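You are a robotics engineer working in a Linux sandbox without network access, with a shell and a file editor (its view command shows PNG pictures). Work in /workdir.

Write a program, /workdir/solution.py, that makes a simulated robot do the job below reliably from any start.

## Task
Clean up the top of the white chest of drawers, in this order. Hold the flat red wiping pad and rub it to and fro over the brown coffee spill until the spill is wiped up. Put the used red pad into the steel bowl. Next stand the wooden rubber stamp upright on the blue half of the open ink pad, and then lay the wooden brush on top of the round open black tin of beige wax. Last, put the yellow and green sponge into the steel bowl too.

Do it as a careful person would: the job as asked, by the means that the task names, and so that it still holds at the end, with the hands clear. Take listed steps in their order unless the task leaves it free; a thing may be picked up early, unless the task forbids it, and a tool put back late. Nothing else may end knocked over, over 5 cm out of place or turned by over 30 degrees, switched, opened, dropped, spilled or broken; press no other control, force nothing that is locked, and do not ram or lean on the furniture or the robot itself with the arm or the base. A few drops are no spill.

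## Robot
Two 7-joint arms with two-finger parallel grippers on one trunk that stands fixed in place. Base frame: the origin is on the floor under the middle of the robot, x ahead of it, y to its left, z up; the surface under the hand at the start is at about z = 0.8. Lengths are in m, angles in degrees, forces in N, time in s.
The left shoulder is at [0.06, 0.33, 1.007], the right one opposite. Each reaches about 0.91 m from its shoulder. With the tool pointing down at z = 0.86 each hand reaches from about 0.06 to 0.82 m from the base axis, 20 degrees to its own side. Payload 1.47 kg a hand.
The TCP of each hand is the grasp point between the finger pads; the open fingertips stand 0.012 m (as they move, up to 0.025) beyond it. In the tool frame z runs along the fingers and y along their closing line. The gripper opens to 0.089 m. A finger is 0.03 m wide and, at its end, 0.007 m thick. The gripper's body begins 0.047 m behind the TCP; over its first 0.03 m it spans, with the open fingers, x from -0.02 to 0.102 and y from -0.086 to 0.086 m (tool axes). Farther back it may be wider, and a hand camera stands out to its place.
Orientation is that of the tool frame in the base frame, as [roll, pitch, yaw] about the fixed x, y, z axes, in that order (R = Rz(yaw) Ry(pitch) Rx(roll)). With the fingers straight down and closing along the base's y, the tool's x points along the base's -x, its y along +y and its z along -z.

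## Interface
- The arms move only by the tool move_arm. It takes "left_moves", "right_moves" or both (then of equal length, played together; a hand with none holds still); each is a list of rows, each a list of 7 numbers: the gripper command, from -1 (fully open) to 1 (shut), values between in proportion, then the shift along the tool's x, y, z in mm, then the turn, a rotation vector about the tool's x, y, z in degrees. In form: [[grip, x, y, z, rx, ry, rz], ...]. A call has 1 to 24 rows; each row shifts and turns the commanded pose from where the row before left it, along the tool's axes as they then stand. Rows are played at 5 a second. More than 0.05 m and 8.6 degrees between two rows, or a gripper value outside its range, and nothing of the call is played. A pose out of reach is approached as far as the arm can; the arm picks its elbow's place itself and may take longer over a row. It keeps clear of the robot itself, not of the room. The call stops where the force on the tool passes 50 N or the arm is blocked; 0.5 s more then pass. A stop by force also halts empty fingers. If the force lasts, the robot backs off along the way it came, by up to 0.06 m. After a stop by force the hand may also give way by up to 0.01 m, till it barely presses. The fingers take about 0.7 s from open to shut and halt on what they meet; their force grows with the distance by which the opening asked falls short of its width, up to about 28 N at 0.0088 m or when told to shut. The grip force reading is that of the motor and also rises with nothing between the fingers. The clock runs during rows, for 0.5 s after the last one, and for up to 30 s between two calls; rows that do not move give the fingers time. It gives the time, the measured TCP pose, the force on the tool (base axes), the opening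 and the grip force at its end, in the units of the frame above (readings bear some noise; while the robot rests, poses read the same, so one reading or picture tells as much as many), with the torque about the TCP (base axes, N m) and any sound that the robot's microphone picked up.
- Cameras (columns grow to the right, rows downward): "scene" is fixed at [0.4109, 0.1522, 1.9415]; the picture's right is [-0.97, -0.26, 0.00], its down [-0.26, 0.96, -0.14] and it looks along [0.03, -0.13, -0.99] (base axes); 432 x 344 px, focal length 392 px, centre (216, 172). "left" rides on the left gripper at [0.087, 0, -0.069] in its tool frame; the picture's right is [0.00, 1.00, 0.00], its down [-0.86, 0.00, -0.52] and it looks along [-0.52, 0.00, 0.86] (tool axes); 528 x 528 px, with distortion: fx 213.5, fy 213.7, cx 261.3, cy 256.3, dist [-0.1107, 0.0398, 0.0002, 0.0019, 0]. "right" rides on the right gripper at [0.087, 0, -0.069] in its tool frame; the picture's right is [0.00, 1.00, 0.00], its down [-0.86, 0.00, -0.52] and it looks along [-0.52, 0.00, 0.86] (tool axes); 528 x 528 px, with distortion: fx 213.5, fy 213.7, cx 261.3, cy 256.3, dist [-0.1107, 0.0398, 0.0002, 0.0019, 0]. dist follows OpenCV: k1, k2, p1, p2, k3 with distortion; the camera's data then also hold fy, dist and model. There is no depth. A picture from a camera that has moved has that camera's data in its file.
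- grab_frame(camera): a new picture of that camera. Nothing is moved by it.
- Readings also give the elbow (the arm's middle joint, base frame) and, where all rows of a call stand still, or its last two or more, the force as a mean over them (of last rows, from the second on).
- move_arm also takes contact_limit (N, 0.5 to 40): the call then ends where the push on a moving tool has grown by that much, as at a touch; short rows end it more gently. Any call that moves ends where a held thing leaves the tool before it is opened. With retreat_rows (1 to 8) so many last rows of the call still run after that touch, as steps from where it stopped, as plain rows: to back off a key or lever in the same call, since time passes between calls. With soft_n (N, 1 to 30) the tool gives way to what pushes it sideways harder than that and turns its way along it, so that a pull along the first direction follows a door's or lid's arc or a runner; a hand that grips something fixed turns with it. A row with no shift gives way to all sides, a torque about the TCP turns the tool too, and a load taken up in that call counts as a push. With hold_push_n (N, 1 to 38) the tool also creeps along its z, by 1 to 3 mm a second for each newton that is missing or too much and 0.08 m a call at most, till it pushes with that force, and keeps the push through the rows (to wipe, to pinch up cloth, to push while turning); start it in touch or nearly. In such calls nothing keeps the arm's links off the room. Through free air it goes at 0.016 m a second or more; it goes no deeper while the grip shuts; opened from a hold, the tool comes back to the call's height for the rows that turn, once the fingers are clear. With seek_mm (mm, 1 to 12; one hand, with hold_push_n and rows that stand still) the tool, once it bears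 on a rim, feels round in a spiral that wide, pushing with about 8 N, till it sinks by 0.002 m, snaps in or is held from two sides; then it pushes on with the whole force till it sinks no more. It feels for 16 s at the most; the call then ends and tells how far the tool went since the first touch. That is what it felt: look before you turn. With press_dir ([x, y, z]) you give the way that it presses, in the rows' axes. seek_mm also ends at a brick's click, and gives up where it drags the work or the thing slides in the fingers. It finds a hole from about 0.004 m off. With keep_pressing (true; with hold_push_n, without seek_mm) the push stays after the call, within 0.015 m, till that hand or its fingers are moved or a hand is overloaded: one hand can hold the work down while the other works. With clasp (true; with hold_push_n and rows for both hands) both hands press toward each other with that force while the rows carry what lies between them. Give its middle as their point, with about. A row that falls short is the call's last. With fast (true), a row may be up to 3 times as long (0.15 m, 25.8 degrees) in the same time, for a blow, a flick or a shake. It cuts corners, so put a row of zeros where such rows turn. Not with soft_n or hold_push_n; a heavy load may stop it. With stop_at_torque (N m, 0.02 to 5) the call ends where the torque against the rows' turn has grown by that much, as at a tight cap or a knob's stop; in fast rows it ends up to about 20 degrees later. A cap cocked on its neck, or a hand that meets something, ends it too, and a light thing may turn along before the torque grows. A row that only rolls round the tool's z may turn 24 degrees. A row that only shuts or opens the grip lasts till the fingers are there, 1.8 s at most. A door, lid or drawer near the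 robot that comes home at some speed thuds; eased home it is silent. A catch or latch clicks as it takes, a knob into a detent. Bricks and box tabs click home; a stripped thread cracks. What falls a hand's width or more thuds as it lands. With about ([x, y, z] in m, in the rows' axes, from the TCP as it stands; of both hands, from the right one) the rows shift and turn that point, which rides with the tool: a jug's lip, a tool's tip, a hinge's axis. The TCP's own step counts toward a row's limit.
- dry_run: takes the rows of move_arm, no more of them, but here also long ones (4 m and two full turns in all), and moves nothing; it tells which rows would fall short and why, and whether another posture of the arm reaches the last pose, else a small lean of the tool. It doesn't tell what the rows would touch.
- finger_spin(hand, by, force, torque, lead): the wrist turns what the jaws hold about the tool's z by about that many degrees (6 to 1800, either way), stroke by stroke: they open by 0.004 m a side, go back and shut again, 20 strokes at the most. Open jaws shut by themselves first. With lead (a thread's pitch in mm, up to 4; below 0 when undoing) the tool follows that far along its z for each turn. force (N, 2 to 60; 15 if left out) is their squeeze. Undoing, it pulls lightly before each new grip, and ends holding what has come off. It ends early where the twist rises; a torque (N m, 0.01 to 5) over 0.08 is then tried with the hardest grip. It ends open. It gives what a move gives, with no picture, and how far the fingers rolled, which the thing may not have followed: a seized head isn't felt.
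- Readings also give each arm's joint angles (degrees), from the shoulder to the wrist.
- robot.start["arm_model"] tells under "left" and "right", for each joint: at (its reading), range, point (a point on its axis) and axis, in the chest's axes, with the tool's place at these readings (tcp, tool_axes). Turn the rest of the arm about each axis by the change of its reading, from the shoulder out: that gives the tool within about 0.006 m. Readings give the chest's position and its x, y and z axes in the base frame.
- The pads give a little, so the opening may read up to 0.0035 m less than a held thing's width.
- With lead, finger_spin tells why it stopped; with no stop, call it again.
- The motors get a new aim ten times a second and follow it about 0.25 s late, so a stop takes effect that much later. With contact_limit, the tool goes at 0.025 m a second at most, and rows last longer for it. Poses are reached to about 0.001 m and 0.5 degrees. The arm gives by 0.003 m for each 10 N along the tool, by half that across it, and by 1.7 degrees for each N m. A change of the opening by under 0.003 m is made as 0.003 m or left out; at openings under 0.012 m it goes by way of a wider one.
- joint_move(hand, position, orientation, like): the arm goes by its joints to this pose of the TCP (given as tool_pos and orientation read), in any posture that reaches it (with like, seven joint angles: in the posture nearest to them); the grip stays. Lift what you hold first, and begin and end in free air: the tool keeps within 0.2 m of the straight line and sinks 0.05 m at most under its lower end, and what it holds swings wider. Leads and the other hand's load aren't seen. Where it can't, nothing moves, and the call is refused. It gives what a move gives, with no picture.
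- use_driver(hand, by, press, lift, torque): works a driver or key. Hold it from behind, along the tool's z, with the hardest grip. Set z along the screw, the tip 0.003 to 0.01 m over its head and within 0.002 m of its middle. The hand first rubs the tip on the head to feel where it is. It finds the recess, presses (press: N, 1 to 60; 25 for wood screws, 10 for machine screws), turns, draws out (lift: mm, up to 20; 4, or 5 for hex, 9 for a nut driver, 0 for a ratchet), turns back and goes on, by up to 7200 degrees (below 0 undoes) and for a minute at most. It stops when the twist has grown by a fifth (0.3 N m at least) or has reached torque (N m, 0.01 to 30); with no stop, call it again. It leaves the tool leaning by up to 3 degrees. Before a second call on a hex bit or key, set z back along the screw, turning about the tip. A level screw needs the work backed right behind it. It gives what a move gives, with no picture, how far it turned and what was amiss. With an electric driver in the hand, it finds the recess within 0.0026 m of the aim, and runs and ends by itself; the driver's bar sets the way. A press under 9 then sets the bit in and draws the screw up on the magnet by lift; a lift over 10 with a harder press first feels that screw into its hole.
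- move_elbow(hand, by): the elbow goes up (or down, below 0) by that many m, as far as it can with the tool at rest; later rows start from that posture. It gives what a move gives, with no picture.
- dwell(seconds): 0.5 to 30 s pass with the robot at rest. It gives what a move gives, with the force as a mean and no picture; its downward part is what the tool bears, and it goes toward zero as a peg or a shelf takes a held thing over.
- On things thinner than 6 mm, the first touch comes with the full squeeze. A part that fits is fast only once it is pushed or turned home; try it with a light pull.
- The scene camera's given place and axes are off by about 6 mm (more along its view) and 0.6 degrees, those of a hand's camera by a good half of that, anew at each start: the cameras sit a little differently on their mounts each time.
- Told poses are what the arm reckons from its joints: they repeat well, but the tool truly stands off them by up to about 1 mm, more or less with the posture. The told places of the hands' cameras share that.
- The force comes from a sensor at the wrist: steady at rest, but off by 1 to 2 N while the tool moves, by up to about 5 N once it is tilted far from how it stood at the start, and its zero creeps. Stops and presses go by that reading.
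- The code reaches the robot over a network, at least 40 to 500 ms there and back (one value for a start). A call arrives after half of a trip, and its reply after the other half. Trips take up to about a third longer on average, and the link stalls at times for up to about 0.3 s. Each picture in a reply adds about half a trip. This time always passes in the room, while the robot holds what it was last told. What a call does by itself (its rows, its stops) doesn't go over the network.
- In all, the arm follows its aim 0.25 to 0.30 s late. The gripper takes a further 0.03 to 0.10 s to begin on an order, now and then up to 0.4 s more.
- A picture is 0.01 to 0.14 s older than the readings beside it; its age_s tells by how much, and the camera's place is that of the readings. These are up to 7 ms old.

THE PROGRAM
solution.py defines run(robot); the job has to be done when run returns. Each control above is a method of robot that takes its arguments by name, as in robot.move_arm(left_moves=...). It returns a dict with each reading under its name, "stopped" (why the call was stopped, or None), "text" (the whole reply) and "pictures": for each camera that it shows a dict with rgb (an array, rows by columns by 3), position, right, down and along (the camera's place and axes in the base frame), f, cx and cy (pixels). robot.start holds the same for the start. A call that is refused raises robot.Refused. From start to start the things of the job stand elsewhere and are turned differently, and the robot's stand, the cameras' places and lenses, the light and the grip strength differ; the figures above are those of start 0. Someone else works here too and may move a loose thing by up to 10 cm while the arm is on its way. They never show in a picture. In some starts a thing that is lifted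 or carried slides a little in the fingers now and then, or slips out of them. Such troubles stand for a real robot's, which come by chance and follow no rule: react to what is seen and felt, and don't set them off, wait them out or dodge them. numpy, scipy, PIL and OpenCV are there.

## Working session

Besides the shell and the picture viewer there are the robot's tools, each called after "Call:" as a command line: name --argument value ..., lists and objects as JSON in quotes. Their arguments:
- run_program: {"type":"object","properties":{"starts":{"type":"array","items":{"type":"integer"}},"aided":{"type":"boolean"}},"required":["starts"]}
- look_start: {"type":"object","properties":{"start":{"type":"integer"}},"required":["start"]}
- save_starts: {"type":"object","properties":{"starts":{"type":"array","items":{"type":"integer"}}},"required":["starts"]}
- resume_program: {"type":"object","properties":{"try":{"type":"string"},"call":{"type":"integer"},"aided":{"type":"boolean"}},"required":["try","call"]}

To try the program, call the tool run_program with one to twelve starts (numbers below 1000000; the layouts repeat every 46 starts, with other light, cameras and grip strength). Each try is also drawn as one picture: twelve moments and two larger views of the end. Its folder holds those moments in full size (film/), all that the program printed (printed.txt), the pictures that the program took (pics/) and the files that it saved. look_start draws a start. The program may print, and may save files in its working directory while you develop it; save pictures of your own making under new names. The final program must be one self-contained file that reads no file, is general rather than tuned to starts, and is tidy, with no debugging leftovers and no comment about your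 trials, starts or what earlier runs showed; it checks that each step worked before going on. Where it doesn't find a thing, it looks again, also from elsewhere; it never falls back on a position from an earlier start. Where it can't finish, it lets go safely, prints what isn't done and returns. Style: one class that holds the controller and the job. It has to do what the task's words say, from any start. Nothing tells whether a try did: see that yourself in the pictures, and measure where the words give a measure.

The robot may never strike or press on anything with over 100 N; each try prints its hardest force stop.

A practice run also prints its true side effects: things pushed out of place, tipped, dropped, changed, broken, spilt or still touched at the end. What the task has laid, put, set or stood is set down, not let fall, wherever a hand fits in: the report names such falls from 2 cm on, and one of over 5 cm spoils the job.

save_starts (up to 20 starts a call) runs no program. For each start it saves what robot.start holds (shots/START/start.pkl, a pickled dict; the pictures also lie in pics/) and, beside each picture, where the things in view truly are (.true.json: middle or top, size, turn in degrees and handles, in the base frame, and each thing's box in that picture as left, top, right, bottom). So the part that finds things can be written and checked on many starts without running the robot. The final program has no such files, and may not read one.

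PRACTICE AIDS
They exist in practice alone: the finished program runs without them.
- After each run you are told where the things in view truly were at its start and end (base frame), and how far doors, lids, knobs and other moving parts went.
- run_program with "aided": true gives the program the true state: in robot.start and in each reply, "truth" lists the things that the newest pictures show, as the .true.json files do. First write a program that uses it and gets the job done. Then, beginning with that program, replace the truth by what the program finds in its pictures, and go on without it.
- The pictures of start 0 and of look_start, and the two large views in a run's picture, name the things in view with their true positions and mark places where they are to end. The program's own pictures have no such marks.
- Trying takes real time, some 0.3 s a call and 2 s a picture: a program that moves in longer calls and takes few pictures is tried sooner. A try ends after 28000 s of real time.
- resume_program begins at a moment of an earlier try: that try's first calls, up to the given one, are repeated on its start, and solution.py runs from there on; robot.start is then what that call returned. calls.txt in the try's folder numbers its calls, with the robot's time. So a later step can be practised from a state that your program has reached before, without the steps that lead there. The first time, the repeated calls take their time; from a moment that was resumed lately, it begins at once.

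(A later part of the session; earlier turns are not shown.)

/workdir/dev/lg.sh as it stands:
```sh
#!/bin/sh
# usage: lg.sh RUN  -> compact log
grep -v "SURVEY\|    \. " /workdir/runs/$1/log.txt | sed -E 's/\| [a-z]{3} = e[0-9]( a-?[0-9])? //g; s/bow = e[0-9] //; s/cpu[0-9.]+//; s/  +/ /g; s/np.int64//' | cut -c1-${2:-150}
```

```bash
cd /workdir; cat src/e_plan.py
```

```text
    # ------------------------------------------------------------ choosing grasps and releases

    def grasps(self, thing):
        """Poses to grip a thing in, and a cost for each."""
        if thing.name == "pad":
            return self.pinches(thing)
        centre = thing.at + thing.axes @ UP * (KNOB - 0.003 if thing.name == "stamp" else 0.016)
        if thing.name == "stamp" and thing.rest is RESTS["stamp"][0]:
            yaw, tilt = combinations(np.arange(0, 360, 15), [0, 15, 30, 42])
            along = np.zeros(len(yaw))
        elif thing.name == "stamp":
            turn, tilt = combinations([0, 180], [-45, -35, -25, -12, 0, 15, 30, 38, 45, 55, 62])
            yaw, along = bearing(thing.axes @ UP) + turn, np.zeros(len(turn))
        else:
            ends = 0.03 if thing.name == "brush" else 0.016
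            turn, tilt, along = combinations([0, 180], [0, 15, 28, 40, 50], np.linspace(-ends, ends, 5))
            yaw, centre = thing.yaw + turn, np.concatenate(placed(thing)).mean(0)
        points = centre + heading(yaw) * along[:, None]
        lean = np.radians(np.abs(tilt))
        points[:, 2] = np.maximum(points[:, 2], TOP + thing.floor + 0.004 + 0.0243 * np.cos(lean) + 0.015 * np.sin(lean))
        return np.c_[points, yaw, tilt, 0 * yaw], 0.5 * lean ** 2 + 700 * along ** 2

    def pinches(self, pad):
        """Poses with one fingertip on the top beyond an end of the pad and the other on the pad."""
        end, side, across = combinations([0, 180], [-1, 1], [0, -0.012, 0.012, -0.024, 0.024])
        out, sideways = heading(pad.yaw + end), heading(pad.yaw + end + 90)
        points = pad.at + 0.044 * out + across[:, None] * sideways + 0.025 * UP
        poses = np.c_[points, pad.yaw + end + 90 * side, 0 * side, 3.5 * side]
        backed = np.minimum(self.inset(points + 0.045 * out), self.inset(points - 0.045 * out))
        return poses, np.where(backed < 0.004, np.inf, 60 * np.abs(across) + 30 * (0.02 - backed).clip(0))

    def loads(self, thing, grasps):
        """Where a thing is in the tool frame after these grasps.

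        The pad's origin is then in its fold, level with the TCP, and its x points to the flap.
        """
        at, axes = np.tile(thing.at, (len(grasps), 1)), np.tile(thing.axes, (len(grasps), 1, 1))
        if thing.name == "pad":
            flap = grasps[:, 3] + 90 * np.sign(grasps[:, 5])
            axes, grasps = attitudes(flap), grasps * [1, 1, 1, 1, 1, 0]
            at = grasps[:, :3] + axes[..., 1] * ((at - grasps[:, :3]) * axes[..., 1]).sum(1, keepdims=True)
        back = frames(grasps[:, 3:]).transpose(0, 2, 1)
        return (back @ (at - grasps[:, :3])[..., None])[..., 0], back @ axes

    def load(self, thing, grasp):
        """A thing as it is held after one grasp."""
        (at,), (axes,) = self.loads(thing, grasp[None])
        parts = [HANGING_PAD] if thing.name == "pad" else SHAPES[thing.name]
        balls = np.concatenate([packed(part, 0.008) for part in parts])
        balls[:, :3] = balls[:, :3] @ axes.T + at
        return Record(name=thing.name, rest=thing.rest, at=at, axes=axes, balls=balls)

    def goal(self, name):
        """The poses that a thing may end its step in, and a cost for each."""
        target = self.things[TARGETS[name]]
        if name == "stamp":
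            turn, slide = combinations(np.arange(0, 360, 15), [0, -0.012, 0.012])
            at, axes = target.at + 0.014 * UP + slide[:, None] * target.axes[:, 0], attitudes(target.yaw + turn)
            cost = 1.2 * np.abs(heading(turn)[:, 1]) + 30 * np.abs(slide)
        elif name == "brush":
            yaw, roll, nearer = combinations(np.arange(0, 360, 10), [0, -11, 11, -22, 22], [0, 0.007, 0.014])
            at = target.at + np.c_[-nearer, 0 * yaw, 0.018 + 0.018 * np.abs(heading(roll)[:, 1])]
            axes, cost = attitudes(yaw, 0, roll), (roll / 16) ** 2 + 50 * nearer
            corners = SHAPES[name][0] @ axes.transpose(0, 2, 1) + at[:, None]
            cost += crowded(self.room(corners, 0.0, 6, target.name))
        elif name == "sponge":
            yaw, pitch, nearer = combinations(np.arange(0, 360, 15), [0, -15, 15, -30, 30], [0, 0.012, 0.024])
            at = target.at + np.c_[-nearer, 0 * yaw, 0.022 + 0.03 * np.abs(heading(pitch)[:, 1])]
            axes, cost = attitudes(yaw, pitch), 0.4 * (pitch / 30) ** 2 + 30 * nearer
        else:
            yaw, roll = combinations(np.arange(0, 360, 15), [0, -12, 12, -24, 24])
            axes, cost = attitudes(yaw, 0, roll), 0.4 * (roll / 30) ** 2
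            at = target.at + 0.098 * UP - axes @ [-0.005, 0, 0.04]
        return Record(at=at, axes=axes, cost=cost, target=target.name)

    def free_spots(self, thing, near):
        """Poses on the bare top to put a thing down in for a while, and a cost for each.

        A stamp that lies and can't be stood up may be laid down again with its knob toward the robot.
        """
        name = thing.name
        spots = on_top(GRID[::12, ::12][self.inset(GRID[::12, ::12]) > 0.08])
        apart = [beside(prism(part), spots) for other in self.things.values() if other.name != name
                 for part in placed(other)]
        if self.spill is not None and self.spill.any():
            apart.append(beside(prism(on_top(GRID[self.spill])), spots) - 0.03)
        spare = np.min(apart, 0) - norm(np.concatenate(SHAPES[name])[:, :2]).max()
        costs = 4 * norm(spots[:, :2] - near) + 40 * (0.05 - spare).clip(0) + np.where(spare < 0.012, np.inf, 0)
        spot, yaw = combinations(np.argsort(costs)[:12], np.arange(0, 360, 30))
        at, axes, cost = spots[spot], attitudes(yaw), costs[spot]
        if name == "pad":
            at += WIPE_HEIGHT * UP - 0.025 * heading(yaw)
        elif name == "stamp" and thing.rest.lift:
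            lying = axes @ thing.rest.tip
            at = np.r_[at, at + thing.rest.lift * UP - 0.04 * heading(bearing(lying[..., 2]))]
            axes, cost = np.r_[axes, lying], np.r_[cost, cost + np.where(lying[:, 0, 2] < -0.6, 3, np.inf)]
        return Record(at=at, axes=axes, cost=cost, target=None)

    def releases(self, hand, name, at, axes, goal, costs):
        """Pairs of a load's index and a pose that brings that load to the goal, the best first."""
        tools = goal.axes @ axes[:, None].transpose(0, 1, 3, 2)
        poses = np.concatenate([goal.at - (tools @ at[:, None, :, None])[..., 0], angles_of(tools)], -1).reshape(-1, 6)
        costs = (costs[:, None] + goal.cost).ravel() + self.strain(hand, poses)
        costs[(np.abs(poses[:, 4]) > 70) | (np.abs(poses[:, 5]) > 35)] = np.inf
        balls = hand_balls(GRIPS[name].release)
        for cost, i in cheapest(costs, lambda some: self.crowding(poses[some], balls, skip=name)):
            yield cost, hand, i // len(goal.cost), poses[i]

    def hover(self, pose, name=None):
        """Where the hand waits over a pose, empty or with this thing."""
        clear = {None: TOP + 0.125, "pad": TOP + RIM_HEIGHT + PAD_HANG + 0.015, "sponge": TOP + RIM_HEIGHT + 0.06}
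        if name and beside(prism(placed(self.things["bowl"])[0]), pose[:3]) > 0:
            clear = {"pad": TOP + PAD_HANG + 0.02}
        return lifted(pose, max(clear.get(name, 0) - pose[2], 0.035))

    def descent(self, release, load):
        """Three poses that lead down to a release; the pad is laid down from its flap's end."""
        if load.name != "pad":
            return self.hover(release, load.name), lifted(release, 0.035), release
        over = shifted(release, 0.06 * frames(release[3:]) @ load.axes[:, 0])
        return self.hover(over, "pad"), lifted(over, 0.1), release

    def deliverable(self, hand, joints, start, release, load):
        """Whether the arm can bring a load from a pose to its release."""
        way, balls = self.descent(release, load), hand_balls(GRIPS[load.name].release)
        route = self.route(hand, joints, start, way[0], np.r_[balls, load.balls], True)
        return route is not None and self.glide(hand, route.joints, way, balls) is not None

    def plan(self, name, goal, hands, near=None):
        """The hand, grasp and finger gap that best bring a thing to a goal, or None; near favours a pose."""
        thing, gaps = self.things[name], GRIPS[name].open
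        poses, costs = self.grasps(thing)
        costs = costs + sum(0.7 * alike(poses, bad) for bad in self.failed)
        if near is not None:
            costs += 1.5 * (np.abs(wrap(poses[:, 3:] - near[3:])).sum(1) / 40).clip(0, 1)
        costs = np.concatenate([costs + self.crowding(poses, hand_balls(gap), skip=name) + 60 * (gaps[0] - gap)
                                for gap in gaps])
        grasps, gaps = np.tile(poses, (len(gaps), 1)), np.repeat(gaps, len(poses))
        at, axes = self.loads(thing, grasps)
        options = [self.releases(hand, name, at, axes, goal, costs + self.strain(hand, grasps)) for hand in hands]
        tried, lifts = Counter(), {}
        with self.without(name):
            for _, hand, i, release in heapq.merge(*options, key=lambda option: option[0]):
                hover, lift = self.hover(grasps[i]), self.hover(grasps[i], name)
                if (hand, i) not in lifts:
                    joints = easy_posture(self.arms[hand], hover)
                    lifts[hand, i] = self.glide(hand, joints, [hover, grasps[i], lift], hand_balls(gaps[i]))
                sort = hand, i % len(poses), round(release[4] / 10)
                if lifts[hand, i] is not None and tried[sort] < 2:
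                    if self.deliverable(hand, lifts[hand, i], lift, release, self.load(thing, grasps[i])):
                        return Record(hand=hand, grasp=grasps[i], gap=float(gaps[i]), release=release)
                    tried[sort] += 1
                    if sum(tried.values()) > 40:
                        break
        return None

    @contextmanager
    def without(self, name):
        """Leave a thing out of the room for a while."""
        thing = self.things.pop(name)
        try:
            yield
        finally:
            self.things[name] = thing

    def release_pose(self, hand, goal, near=None):
        """The best pose to let go of the hand's load in; near favours a pose."""
        load, pose = self.held[hand], self.pose(hand)
        tools = angles_of(goal.axes @ load.axes.T)
        turn = np.abs(wrap(tools - (pose if near is None else near)[3:])).sum(1)
        goal = Record(at=goal.at, axes=goal.axes, cost=goal.cost + (turn / 600 if near is None else (turn / 30).clip(0, 1)))
        tried = set()
        for *_, release in self.releases(hand, load.name, load.at[None], load.axes[None], goal, np.zeros(1)):
            sort = tuple((release[3:] / [30, 10, 10]).round())
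            if sort not in tried and len(tried) < 40:
                tried.add(sort)
                if self.deliverable(hand, self.joints(hand), pose, release, load):
                    return release
        raise RuntimeError(f"no way to set the {load.name} down")

    def stroke(self, hand, dirty):
        """The two ends of the stroke that best wipes these cells, and the cells that it covers."""
        load, cells = self.held[hand], GRID[dirty]
        taken = np.zeros(GRID.shape[:2], bool)
        for thing in self.things.values():
            for part in placed(thing):
                taken |= beside(prism(part), GRID) < 0
        spare = cv2.distanceTransform((~taken).astype(np.uint8), cv2.DIST_L2, 5) * CELL
        footprint = np.stack(combinations(np.linspace(*PAD_SPAN, 12), np.linspace(-PAD_HALF, PAD_HALF, 11), [0]), -1)
        balls, options = hand_balls(self.gap(hand)), []
        for yaw in range(0, 360, 15):
            axes = spin(yaw)
            along, across = (cells @ axes[:2, :2]).T
            stops = np.arange(along.min() - WIPE_SPAN[1] + 0.02, along.max() - WIPE_SPAN[0] - 0.01, 0.005)
            lanes = (across.min() + across.max()) / 2 + np.arange(-0.048, 0.049, 0.008)
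            points = on_top(np.stack(np.meshgrid(stops, lanes), -1), WIPE_HEIGHT) @ axes.T
            tool = axes @ load.axes.T
            poses = np.concatenate([points - tool @ load.at, np.broadcast_to(angles_of(tool), points.shape)], -1)
            under = (((points[..., None, :] + footprint @ axes.T)[..., :2] - ORIGIN) / CELL).round().astype(int)
            room = spare[under[..., 0].clip(0, spare.shape[0] - 1), under[..., 1].clip(0, spare.shape[1] - 1)].min(-1)
            cost = np.where((room > 0.004) & (self.inset(points) > 0.03), self.strain(hand, poses), np.inf)
            cost += 0.6 * (1 - room / 0.015).clip(0)
            clear = np.isfinite(cost)
            if clear.any():
                cost[clear] += self.crowding(poses[clear], balls, (0, 0.04)) / 3
            for lane, row, costs in zip(lanes, poses, cost):
                free = max(np.split(np.arange(len(stops)), np.flatnonzero(np.isinf(costs))), key=len)
                free = free[np.isfinite(costs[free])]
                if len(free) > 6:
                    rub = np.minimum(stops[free[-1]], along - WIPE_SPAN[0]) - np.maximum(stops[free[0]], along - WIPE_SPAN[1])
                    worth = (rub / 0.02).clip(0, 1) * ((WIPE_HALF + 0.004 - np.abs(across - lane)) / 0.012).clip(0, 1)
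                    if worth.mean() > 0.05:
                        options.append((costs[free].max() - 8 * worth.mean(), row[free[0]], row[free[-1]], worth > 0.3))
        for _, near, far, covers in sorted(options, key=lambda option: option[0])[:40:2]:
            hover = self.over_stroke(near, far)
            route = self.route(hand, self.joints(hand), self.pose(hand), hover, self.tool_balls(hand), True)
            if route and self.glide(hand, route.joints, [hover, near, far], balls) is not None:
                covered = dirty.copy()
                covered[dirty] = covers
                return near, far, covered
        raise RuntimeError("the pad can't get at the spill")

    def over_stroke(self, near, far):
        """Where the pad hangs before it is laid down at the near end of a stroke."""
        return shifted(near, 0.06 * heading(bearing(far - near)) + (PAD_HANG + 0.02 - WIPE_HEIGHT) * UP)
```

```bash
cd /workdir; cat src/f_job.py; cat dev/trace.py; cat build.sh
```

```text
    # ------------------------------------------------------------ handling things

    def free_hands(self):
        return [hand for hand in SIDES if not self.held[hand]]

    def pick(self, name, goal, plan):
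        """Take a thing as planned, following it if it has moved.

        Return the hand that holds it, or None if from close by it proves to be at its target.
        """
        hand = plan.hand
        for _ in range(4):
            self.aim = plan.grasp
            self.approach(hand, self.hover(self.aim), plan.gap)
            if name not in self.update(self.look(*SIDES)):
                raise RuntimeError(f"the {name} isn't where it was")
            if self.done(name):
                return None
            plan = self.plan(name, goal(), [hand], near=self.aim)
            if not plan:
                raise RuntimeError(f"the {name} is no longer to be had with the {hand} hand")
            if alike(plan.grasp, self.aim):
                break
        grasp, self.gaps[hand], self.things[name].sure = plan.grasp, plan.gap, 0.0
        self.move(hand, self.hover(grasp), lifted(grasp, 0.045))
        if name == "pad":
            self.pinch(hand, grasp)
        elif self.feel(hand, grasp) and self.pose(hand)[2] > grasp[2] + 0.005:
            raise RuntimeError(f"a finger met something beside the {name}")
        else:
            self.set_gap(hand, GRIPS[name].shut)
        if not self.holds(hand, name):
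            self.set_gap(hand, plan.gap)
            raise RuntimeError(f"the grip missed the {name}")
        self.aim, self.held[hand] = None, self.load(self.things.pop(name), grasp)
        self.move(hand, self.hover(grasp, name), step=0.015)
        return hand

    def pinch(self, hand, grasp):
        """Gather an end of the pad into a fold between the fingers, pressing on the top."""
        if not self.feel(hand, lifted(grasp, -0.016), 3, 0.014) or self.pose(hand)[2] > grasp[2] + 0.01:
            raise RuntimeError("the fingers didn't come down on the pad")
        self.play(hand, np.zeros((2, 6)), hold_push_n=4)
        self.gaps[hand] = 0.0
        self.play(hand, np.zeros((3, 6)), hold_push_n=4)

    def put(self, hand, goal):
        """Set the hand's load down at a goal, following its target if that has moved."""
        load, target = self.held[hand], goal().target
        release = self.release_pose(hand, goal())
        for _ in range(TRIES):
            hover, _, aimed = self.descent(release, load)
            self.travel(hand, hover)
            if target not in self.update(self.look(*SIDES)) | {None}:
                self.sight(hand, hover, target)
            hover, low, release = self.descent(self.release_pose(hand, goal(), near=aimed), load)
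            if alike(release, aimed):
                if not alike(self.pose(hand), hover):
                    self.travel(hand, hover)
                self.move(hand, low, step=0.015)
                if self.lower(hand, release, target == "bowl"):
                    return self.let_go(hand)
                self.move(hand, hover, step=0.015)
        raise RuntimeError(f"nothing bears the {load.name} where it should go")

    def lower(self, hand, release, into_bowl):
        """Bring the load down by feel, and tell whether it may be let go."""
        if self.held[hand].name == "pad":
            self.feel(hand, release, 4)
        elif into_bowl:
            self.feel(hand, lifted(release, -0.016), near=0.02)
        else:
            return self.feel(hand, lifted(release, -0.007))
        return True

    def let_go(self, hand):
        """Open the fingers and take them away from the load."""
        load, pose = self.held[hand], self.pose(hand)
        self.held[hand] = None
        spot, along = carried(pose, load.at[None])[0, :2], frames(pose[3:]) @ load.axes[:, 0]
        if norm(spot - self.things["bowl"].at[:2]) < RIM_RADIUS:
            self.left_in_bowl.add(load.name)
        elif load.name != "pad":
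            floor = self.floor_under(load.name, spot)
            self.things[load.name] = posed(load.name, RESTS[load.name][0], *spot, bearing(along), floor)
        if load.name == "pad":
            self.shed(hand, along)
        self.set_gap(hand, GRIPS[load.name].release)
        clear = lifted(self.pose(hand), 0.03)
        self.move(hand, clear, self.hover(clear), step=0.015)
        if load.name in self.things:
            self.update(self.look(*SIDES))

    def shed(self, hand, flap):
        """Open away from the flap, so that the pad's fold unrolls, and feel that it has stayed behind."""
        pose = self.pose(hand)
        for _ in range(3):
            for part in np.linspace(0, 1, 7)[1:]:
                self.gaps[hand] = part * OPEN
                self.feel(hand, shifted(pose, part * (0.006 * UP - 0.038 * flap)), 3)
            self.move(hand, lifted(shifted(self.pose(hand), -0.004 * flap), 0.06), step=0.01)
            self.set_gap(hand, 0.0)
            if not self.holds(hand, "pad"):
                return
            self.feel(hand, pose, 4)

    def carry(self, name, goal):
        """Take a thing to a goal; tell whether there was a way to."""
        plan = self.plan(name, goal(), self.free_hands())
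        if plan and self.pick(name, goal, plan):
            self.put(plan.hand, goal)
        return plan is not None

    def set_aside(self, name, near):
        """Put a thing down on a free spot; tell whether there was a way to."""
        return self.carry(name, lambda: self.free_spots(self.things.get(name) or self.load_of(name), near))

    def make_room(self, name, roomy):
        """Set aside a thing of a later step that keeps the hands from this one; tell whether there was one."""
        for other in list(TARGETS)[list(TARGETS).index(name) + 1:]:
            if other in self.things:
                with self.without(other):
                    freed = self.plan(name, self.free_spots(self.things[name], roomy), self.free_hands())
                if freed and self.set_aside(other, roomy):
                    return True
        return False

    def bring(self, name):
        """Take a thing to its target, or else make that easier."""
        target, roomy = functools.partial(self.goal, name), np.array([self.front + 0.17, 0.0])
        if self.carry(name, target):
            return
        self.inspect(name)
        if not (self.done(name) or self.carry(name, target) or self.set_aside(name, roomy) or self.make_room(name, roomy)):
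            length, turn = combinations([0.08, 0.06, 0.04], np.arange(-70, 71, 10))
            shifts = length[:, None] * heading(180 + turn)
            self.shove(name, shifts[np.argsort(shifts[:, 0])])

    def shove(self, name, shifts):
        """Slide a thing by the first of these shifts that has room, with shut fingers on it."""
        hand = None
        for _ in range(4):
            before = self.things[name].at
            hand, start, shift = self.plan_shove(name, shifts, [hand] if hand else self.free_hands())
            self.approach(hand, self.hover(start), 0.0)
            if name not in self.update(self.look(*SIDES)):
                raise RuntimeError(f"the {name} isn't where it was")
            if norm(self.things[name].at - before) < 0.015:
                break
        start = shifted(start, self.things[name].at - before)
        self.move(hand, self.hover(start), lifted(start, 0.045))
        if not self.feel(hand, lifted(start, -0.012), near=0.02) or self.pose(hand)[2] > start[2] + 0.01:
            raise RuntimeError(f"the fingers missed the {name}")
        down = (frames(start[3:]).T @ -UP).tolist()
        self.play(hand, np.zeros((2, 6)), hold_push_n=6, press_dir=down)
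        self.play(hand, self.rows(hand, [shifted(self.pose(hand), shift)], 0.005), hold_push_n=6, press_dir=down)
        self.things[name].at, self.things[name].sure = self.things[name].at + shift, 0.0
        self.move(hand, self.hover(self.pose(hand)), step=0.015)
        return shift

    def plan_shove(self, name, shifts, hands):
        """The hand, the pose to press on a thing in, and the shift to slide it by."""
        thing, balls = self.things[name], hand_balls(0.0)
        box = prism(placed(thing)[-1])
        body = np.concatenate([packed(part, 0.004) for part in SHAPES[name]])[:, :3] @ thing.axes.T + thing.at
        body[:, 2] = body[:, 2].clip(TOP + 0.004)
        yaw, tilt = combinations(np.arange(0, 360, 15), [0, 15, 30, 45])
        angles = np.c_[yaw, tilt, 0 * yaw]
        tips = frames(angles) @ [0, 0, finger_reach(0.0)] - UP * 0.015 * heading(tilt)[:, 1:2]
        with self.without(name):
            least = min(self.room(body, 0.004, 1e6), 0.008) - 0.002
            for shift in shifts:
                # A thing doesn't roll over if more than its height of it lies ahead of the fingers.
                ahead = (box.top - TOP) * shift / norm(shift)
                points = np.r_[box.at, box.top] - np.outer(np.linspace(0, 0.6, 7), ahead)
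                point = points[max((beside(box, points) < -0.011).sum() - 1, 0)]
                if (beside(box, point + 1.05 * ahead) > 0 or self.room(body + shift, 0.004, 1e6) < least
                        or self.inset(point + shift) < 0.04):
                    continue
                poses, ends = np.c_[point - tips, angles], np.c_[point + shift - tips, angles]
                cost = 2 * np.radians(tilt) ** 2 + self.crowding(poses, balls) + self.crowding(ends, balls)
                options = [(c, hand, i) for hand in hands for i, c in enumerate(cost + self.strain(hand, poses))]
                for c, hand, i in sorted(options)[:8]:
                    way = [self.hover(poses[i]), poses[i], ends[i], self.hover(ends[i])]
                    if c < np.inf and self.glide(hand, easy_posture(self.arms[hand], way[0]), way, balls) is not None:
                        return hand, poses[i], shift
        raise RuntimeError(f"no way to get at the {name}")

    def recover(self):
        """After a mishap, set down what the hands hold and take them clear."""
        if self.aim is not None:
            self.aim, self.failed = None, self.failed + [self.aim]
        for hand in SIDES:
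            pose, load = self.pose(hand), self.held[hand]
            if load:
                try:
                    self.put(hand, lambda: self.free_spots(load, pose[:2]))
                except (RuntimeError, self.robot.Refused):
                    if self.held[hand]:
                        self.feel(hand, np.r_[self.pose(hand)[:2], TOP + 0.015, self.pose(hand)[3:]])
                        self.let_go(hand)
            elif pose[2] < TOP + 0.12:
                self.set_gap(hand, self.gaps[hand])
                self.play(hand, self.rows(hand, [self.hover(pose)], 0.015))

    # ------------------------------------------------------------ the steps

    def note_spill(self, views):
        """Add the coffee that these views show to what has to be wiped."""
        wet, _ = self.stain(views, "brown")
        patches = blobs(grown(grown(wet, -0.004), 0.004), 0.0003)
        if self.spill is None and patches:
            self.spill = self.dirty = patches[0]
        elif self.spill is not None:
            fresh = wet & grown(self.spill, 0.05) & ~grown(self.spill, 0.004)
            fresh = grown(grown(fresh, -0.002), 0.002)
            self.spill, self.dirty = self.spill | fresh, self.dirty | fresh

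    def clear_spill(self):
        """Move one thing that would be in the pad's way off the spill; tell if there was one."""
        cells = on_top(GRID[self.dirty])
        for name in ("stamp", "brush", "sponge", "ink pad"):
            boxes = [prism(part) for part in placed(self.things[name])] if name in self.things else []
            apart = min((beside(box, cells).min() for box in boxes), default=1)
            if apart < 0.014 * (1 + self.tries["wipe"]) and self.tries["clear", name] < 4:
                self.tries["clear", name] += 1
                if name == "ink pad" or not self.set_aside(name, self.things[name].at[:2]):
                    shifts = heading(np.arange(0, 360, 15.0)) * (0.024 if name == "ink pad" else 0.05)
                    gains = [min(beside(box, cells - shift).min() for box in boxes) for shift in shifts]
                    shift = self.shove(name, shifts[np.argsort(gains)[:-12:-1]])
                    self.displaced += shift * (name == "ink pad")
                return True
        return False

    def wipe(self, hand):
        """Rub the pad to and fro until all of the spill has been covered and none of it shows."""
        for _ in range(TRIES):
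            near, far, covered = self.stroke(hand, self.dirty)
            hover = self.over_stroke(near, far)
            self.travel(hand, hover)
            self.move(hand, shifted(hover, -0.035 * UP), shifted(near, 0.01 * UP), step=0.01)
            self.play(hand, np.zeros((2, 6)), hold_push_n=6)
            for _ in range(3):
                near[2] = far[2] = self.pose(hand)[2]
                if self.play(hand, self.rows(hand, [far, near], 0.02), hold_push_n=6):
                    raise RuntimeError("the pad ran into something")
            self.move(hand, np.r_[near[:2], hover[2:]], step=0.015)
            wet, known = self.residue(hand)
            self.dirty = wet | self.dirty & ~covered & ~known
            if self.dirty.sum() * CELL ** 2 < SPECK:
                self.dirty = None
                return
        raise RuntimeError("some of the spill is left")

    def residue(self, hand):
        """The coffee that still shows where the spill was, and the cells that were seen."""
        views = self.look(*SIDES)
        self.update(views)
        wet, known = self.stain(views, "stained")
        for side in (SIDES[hand], -SIDES[hand]):
            aside = np.r_[GRID[self.spill].mean(0) + [-0.03, 0.1 * side], self.pose(hand)[2:]]
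            if known[self.spill].mean() < 0.95 and self.take_route(hand, aside):
                views += self.look(*SIDES)
                wet, known = self.stain(views, "stained")
        return wet & grown(self.spill, 0.02), known

    def use_pad(self):
        """Wipe up what is left of the spill and put the pad into the bowl."""
        wiping = not self.wiped() and self.tries["wipe"] < 4
        if wiping:
            self.note_spill(self.views)
            if self.spill is None:
                self.note_spill(self.look("scene"))
            if self.spill is None:
                raise RuntimeError("can't find the spill")
            if self.clear_spill():
                return
        goal = functools.partial(self.goal, "pad")
        plan = self.plan("pad", goal(), self.free_hands())
        if not plan:
            self.shove("pad", [heading(turn) * 0.04 for turn in (45.0, 0, 90, -45, 135, -90, 180)])
            return
        hand = self.pick("pad", goal, plan)
        if wiping:
            self.tries["wipe"] += 1
            self.wipe(hand)
        self.put(hand, goal)

    def wiped(self):
        return self.spill is not None and self.dirty is None

    def done(self, name):
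        """Whether the last survey showed a thing where its step wants it."""
        if TARGETS[name] == "bowl":
            return name in self.in_bowl
        if not {name, TARGETS[name]} <= self.shown & self.things.keys():
            return False
        thing, target = self.things[name], self.things[TARGETS[name]]
        if name == "stamp":
            return thing.rest is RESTS[name][0] and beside(prism(placed(target, [FELT])[0]), thing.at) < -0.014
        return norm((thing.at - target.at)[:2]) < 0.026

    def advance(self):
        """Look, and work on the first step that isn't done; tell whether there was one."""
        self.survey()
        for name, target in TARGETS.items():
            if self.done(name) or self.tries[name] == TRIES:
                continue
            self.tries[name] += 1
            self.seek(name, target)
            if self.done(name):
                continue
            if name == "pad":
                self.use_pad()
            elif name == "stamp" and norm(self.displaced) > 0.03:
                self.displaced += self.shove("ink pad", [-self.displaced])
            else:
                self.bring(name)
            return True
        return False

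    def begin(self):
        """Find the top of the chest and all that is on it, from the start and from the side."""
        views = [self.view_of(self.now["pictures"][hand]) for hand in SIDES]
        for hand in SIDES:
            self.swing(hand, mirrored(PARK, hand))
        views += self.look(*SIDES)
        self.front, self.right = find_top(views)
        self.top = self.inset(GRID) > 0
        self.update(views, LOOSE[:1] + OTHERS + LOOSE[1:] + ("jug",))
        self.note_spill(views)

    def work(self):
        self.begin()
        for _ in range(TRIES * len(TARGETS) + 1):
            try:
                if not self.advance():
                    break
            except (RuntimeError, self.robot.Refused) as trouble:
                print(f"Trouble: {trouble}")
                with suppress(RuntimeError, self.robot.Refused):
                    self.recover()
        undone = [f"the {name} isn't at the {target}" for name, target in TARGETS.items() if not self.done(name)]
        if not self.wiped():
            undone.insert(0, "the spill isn't wiped up")
        print("Not done: " + "; ".join(undone) if undone else "All done.")


def run(robot):
    Cleaner(robot).work()


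import time, traceback, sys, pickle
np.set_printoptions(precision=3, suppress=True, linewidth=200)
_NAMES={'bowl':'steel bowl','pad':'scouring pad','ink pad':'ink pad','tin':'open tin of shoe wax','sponge':'sponge','stamp':'rubber stamp','brush':'pale wax brush','bottle':'proofer spray','jug':'measuring jug','timer':'dial','card':'job card'}
class _Tap:
    def __init__(s, robot):
        s.r=robot; s.start=robot.start; s.Refused=robot.Refused; s.n=0; s.truth={}; s.f=open('log.txt','w'); s.note(robot.start); s.t=0; s.frames=[]
    def note(s, r):
        tr=r.get('truth') or []
        if isinstance(tr,dict): tr=tr.get('things',[])
        for t in tr: s.truth[t['name']]=t
        s.t=r.get('t',getattr(s,'t',0))
    def log(s,*a): print(f'[{s.n} {s.t:.0f}s]',*a,file=s.f,flush=True)
    def __getattr__(s,name):
        def call(**kw):
            r=getattr(s.r,name)(**kw); s.n+=1; s.note(r)
            if name=='move_arm':
                h='left' if 'left_moves' in kw else 'right'; opts={k:v for k,v in kw.items() if 'moves' not in k}
                if opts or r['stopped'] or len(kw[h+'_moves'])==1:
                    s.log('   .',h,len(kw[h+'_moves']),{k:v for k,v in opts.items() if k!='press_dir'},np.array(r[h+'_tool_pos']),'F',np.array(r[h+'_ft_force']).round(1),'gap',r[h+'_finger_gap'],r[h+'_grasp_force'],(r['stopped'] or '')[-45:])
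            if name=='joint_move': s.log('   . joint_move',kw['hand'],r['stopped'] or '')
            return r
        return call
class _Traced(Cleaner):
    def __init__(s,robot):
        s.tap=_Tap(robot); super().__init__(s.tap); s.shots=[]
    def view_of(s,p):
        s.shots.append((s.tap.n,{k:v for k,v in p.items() if k!='rgb'},{k:v for k,v in s.now.items() if k.startswith(('left','right'))},dict(s.held),dict(s.things),dict(s.tap.truth),(s.front,s.right)))
        return super().view_of(p)
    def update(s,views,names=LOOSE):
        t0=time.process_time(); was=dict(s.things); shown=super().update(views,names); out=[]
        for n in names:
            if n in shown:
                t=s.things[n]; tr=s.tap.truth.get(_NAMES[n]); txt=f'{n[:3]} '+('=' if was.get(n) is t else f'q{t.quality:.2f}')
                k=[r is t.rest for r in RESTS.get(n,[t.rest])].index(True)
                if k: txt+=f' rest{k}'
                if tr:
                    e=norm(t.at[:2]-tr['centre'][:2])*1000; txt+=f' e{e:.0f}'+('!' if e>9 else '')
                    if n in('brush','stamp','ink pad','pad') and 'yaw' in tr:
                        txt+=f" a{wrap(t.yaw-tr['yaw']+(90 if n=='brush' else 0),360 if n=='ink pad' else 180):.0f}"
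                else: txt+=f' ({t.at[0]:.3f},{t.at[1]:.3f},{t.yaw:.0f})'
                out.append(txt)
            elif n not in s.in_bowl and not any(l and l.name==n for l in s.held.values()): out.append(n[:3]+' -')
        (len(names)>1 or out[0][-1] in '-!') and s.tap.log('  see',len(views),' | '.join(out),f'cpu{time.process_time()-t0:.1f}')
        return shown
    def begin(s):
        super().begin(); s.tap.log('top',round(s.front,3),round(s.right,3),'spill',None if s.spill is None else (s.spill.sum()*4,GRID[s.spill].mean(0)))
    def pick(s,name,goal,plan):
        s.tap.log('PICK',name,plan.hand,plan.grasp,'->',plan.release); return super().pick(name,goal,plan)
    def lower(s,hand,release,b):
        s.tap.log('LOWER',s.held[hand].name,release); return super().lower(hand,release,b)
    def shove(s,name,shifts):
        s.tap.log('SHOVE',name); r=super().shove(name,shifts); s.tap.log('  shoved',r); return r
    def shed(s,h,f):
        s.tap.log('SHED'); super().shed(h,f)
    def stroke(s,h,d):
        r=super().stroke(h,d); s.tap.log('STROKE',r[0],r[1][:2],'covers',r[2].sum(),'of',d.sum()); return r
    def residue(s,h):
        r=super().residue(h); s.tap.log('  residue',r[0].sum(),'known',r[1][s.spill].mean().round(2)); return r
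    def survey(s):
        s.tap.log('SURVEY'); super().survey(); s.tap.log('  done:',[n for n in TARGETS if s.done(n)],'pad z',s.tap.truth['scouring pad']['centre'][2] if 'scouring pad' in s.tap.truth else '')
    def seek(s,*n):
        if set(n)-s.shown: s.tap.log('SEEK',set(n)-s.shown)
        super().seek(*n)
    def sight(s,h,near,n):
        s.tap.log('SIGHT',n); super().sight(h,near,n)
    def recover(s):
        s.tap.log('TROUBLE',sys.exc_info()[1],[f.name for f in traceback.extract_tb(sys.exc_info()[2])][1:])
        try: super().recover()
        except Exception as e: s.tap.log('RECOVER FAILED',e); raise
def run(robot):
    c=_Traced(robot)
    try: c.work()
    finally:
        c.tap.log('END'); pickle.dump(c.shots,open('shots.pkl','wb'))
#!/bin/sh
# usage: build.sh [extra files appended for practice]
cd /workdir && cat src/a_geom.py src/b_vision.py src/c_see.py src/d_move.py src/e_plan.py src/f_job.py "$@" > solution.py && python3 -m py_compile solution.py && wc -l solution.py
```

```bash
cd /workdir; dev/lg.sh 028_start22 170 | head -40; ./build.sh dev/trace.py
```

```text
[4 7s] see 4 bow q0.35 e13! | bot q0.60 e7 | tim q0.78 e8 | car q0.80 e1 | pad q0.85 e4 a2 | sta q0.84 e6 a4 | bru q0.91 e9! a-0 | spo q0.81 e1 | ink q0.84 e6 a-1 | tin q
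[4 7s] top 0.291 -0.499 spill ((3044), array([ 0.459, -0.053]))
[6 7s] see 2 bow = e13! 
[6 7s] see 2 pad = e4 a2 | bru = e9! a-0 
[6 7s] done: [] pad z 0.805
[6 7s] PICK pad right [ 0.342 -0.202 0.825 5.5 0. -3.5 ] -> [ 0.59 -0.393 0.858 -0. 0. -0. ]
[9 13s] see 2 bow = e13! | pad q0.81 e5 a0 | bru = e9! a-0 
[14 23s] TROUBLE the grip missed the pad ['advance', 'use_pad', 'pick', 'pick']
[19 29s] see 2 bow = e13! 
[19 29s] see 2 pad q0.87 e7 a1 | bru = e9! a-0 
[19 29s] done: [] pad z 0.805
[19 29s] PICK pad right [ 0.428 -0.163 0.825 4. 0. -3.5 ] -> [ 0.59 -0.393 0.858 -0. 0. -0. ]
[22 32s] see 2 bow = e13! | pad q0.81 e5 a1 | bru = e9! a-0 
[27 44s] STROKE [ 0.427 0.021 0.83 30. 0. -0. ] [ 0.48 -0.07] covers 761 of 761
[37 64s] see 2 bow = e13! | bru = e9! a-0 | ink q0.83 e9 a-1 
[40 68s] residue 0 known 1.0
[43 74s] see 2 bow = e13! | bru = e9! a-0 
[44 76s] LOWER pad [ 0.592 -0.392 0.858 30. 0. -0. ]
[45 82s] SHED
[58 98s] see 2 bow = e13! 
[58 98s] see 2 sta = e6 a4 | bru = e9! a-0 
[58 98s] done: ['pad'] pad z 0.846
[58 98s] PICK stamp right [ 0.317 0.028 0.858 90. 0. 0. ] -> [ 0.495 0.107 0.872 7. 0. -0. ]
[61 104s] see 2 bow = e13! | sta q0.93 e1 a1 | bru = e9! a-0 
[68 115s] see 2 bow - | bru = e9! a-0 | spo q0.79 e9! 
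[69 117s] LOWER stamp [ 0.495 0.107 0.872 10.25 0. -0. ]
[74 122s] see 2 bow - | sta q0.90 e0 a-2 | bru = e9! a-0 | spo q0.82 e8 
[77 126s] see 2 bow = e13! 
[77 126s] see 2 sta = e0 a-2 | bru = e9! a-0 
[77 126s] done: ['pad', 'stamp'] pad z 0.846
[77 126s] PICK brush left [ 0.722 -0.101 0.832 -7.5 40. -0. ] -> [ 0.714 0.086 0.85 -20. 40. -0. ]
[82 135s] see 2 bow = e13! | bru q0.89 e4 a0 | tin q0.92 e16! 
[89 148s] see 2 bow = e13! | tin = e16! 
[90 151s] LOWER brush [ 0.71 0.105 0.85 -10. 40. -0. ]
[96 157s] see 2 bow = e13! | bru q0.86 e4 a0 | tin = e16! 
[99 161s] see 2 bow = e13! 
[99 161s] see 2 sta = e0 a-2 | tin = e16! 
[99 161s] done: ['pad', 'stamp', 'brush'] pad z 0.846
[99 161s] PICK sponge right [ 0.464 0.223 0.832 -6. 40. -0. ] -> [ 0.599 -0.388 0.869 -0. 10. 0. ]
[103 169s] see 2 bow = e13! | sta q0.88 e9 a-1 | spo q0.94 e1 | tin - 
1699 solution.py
```

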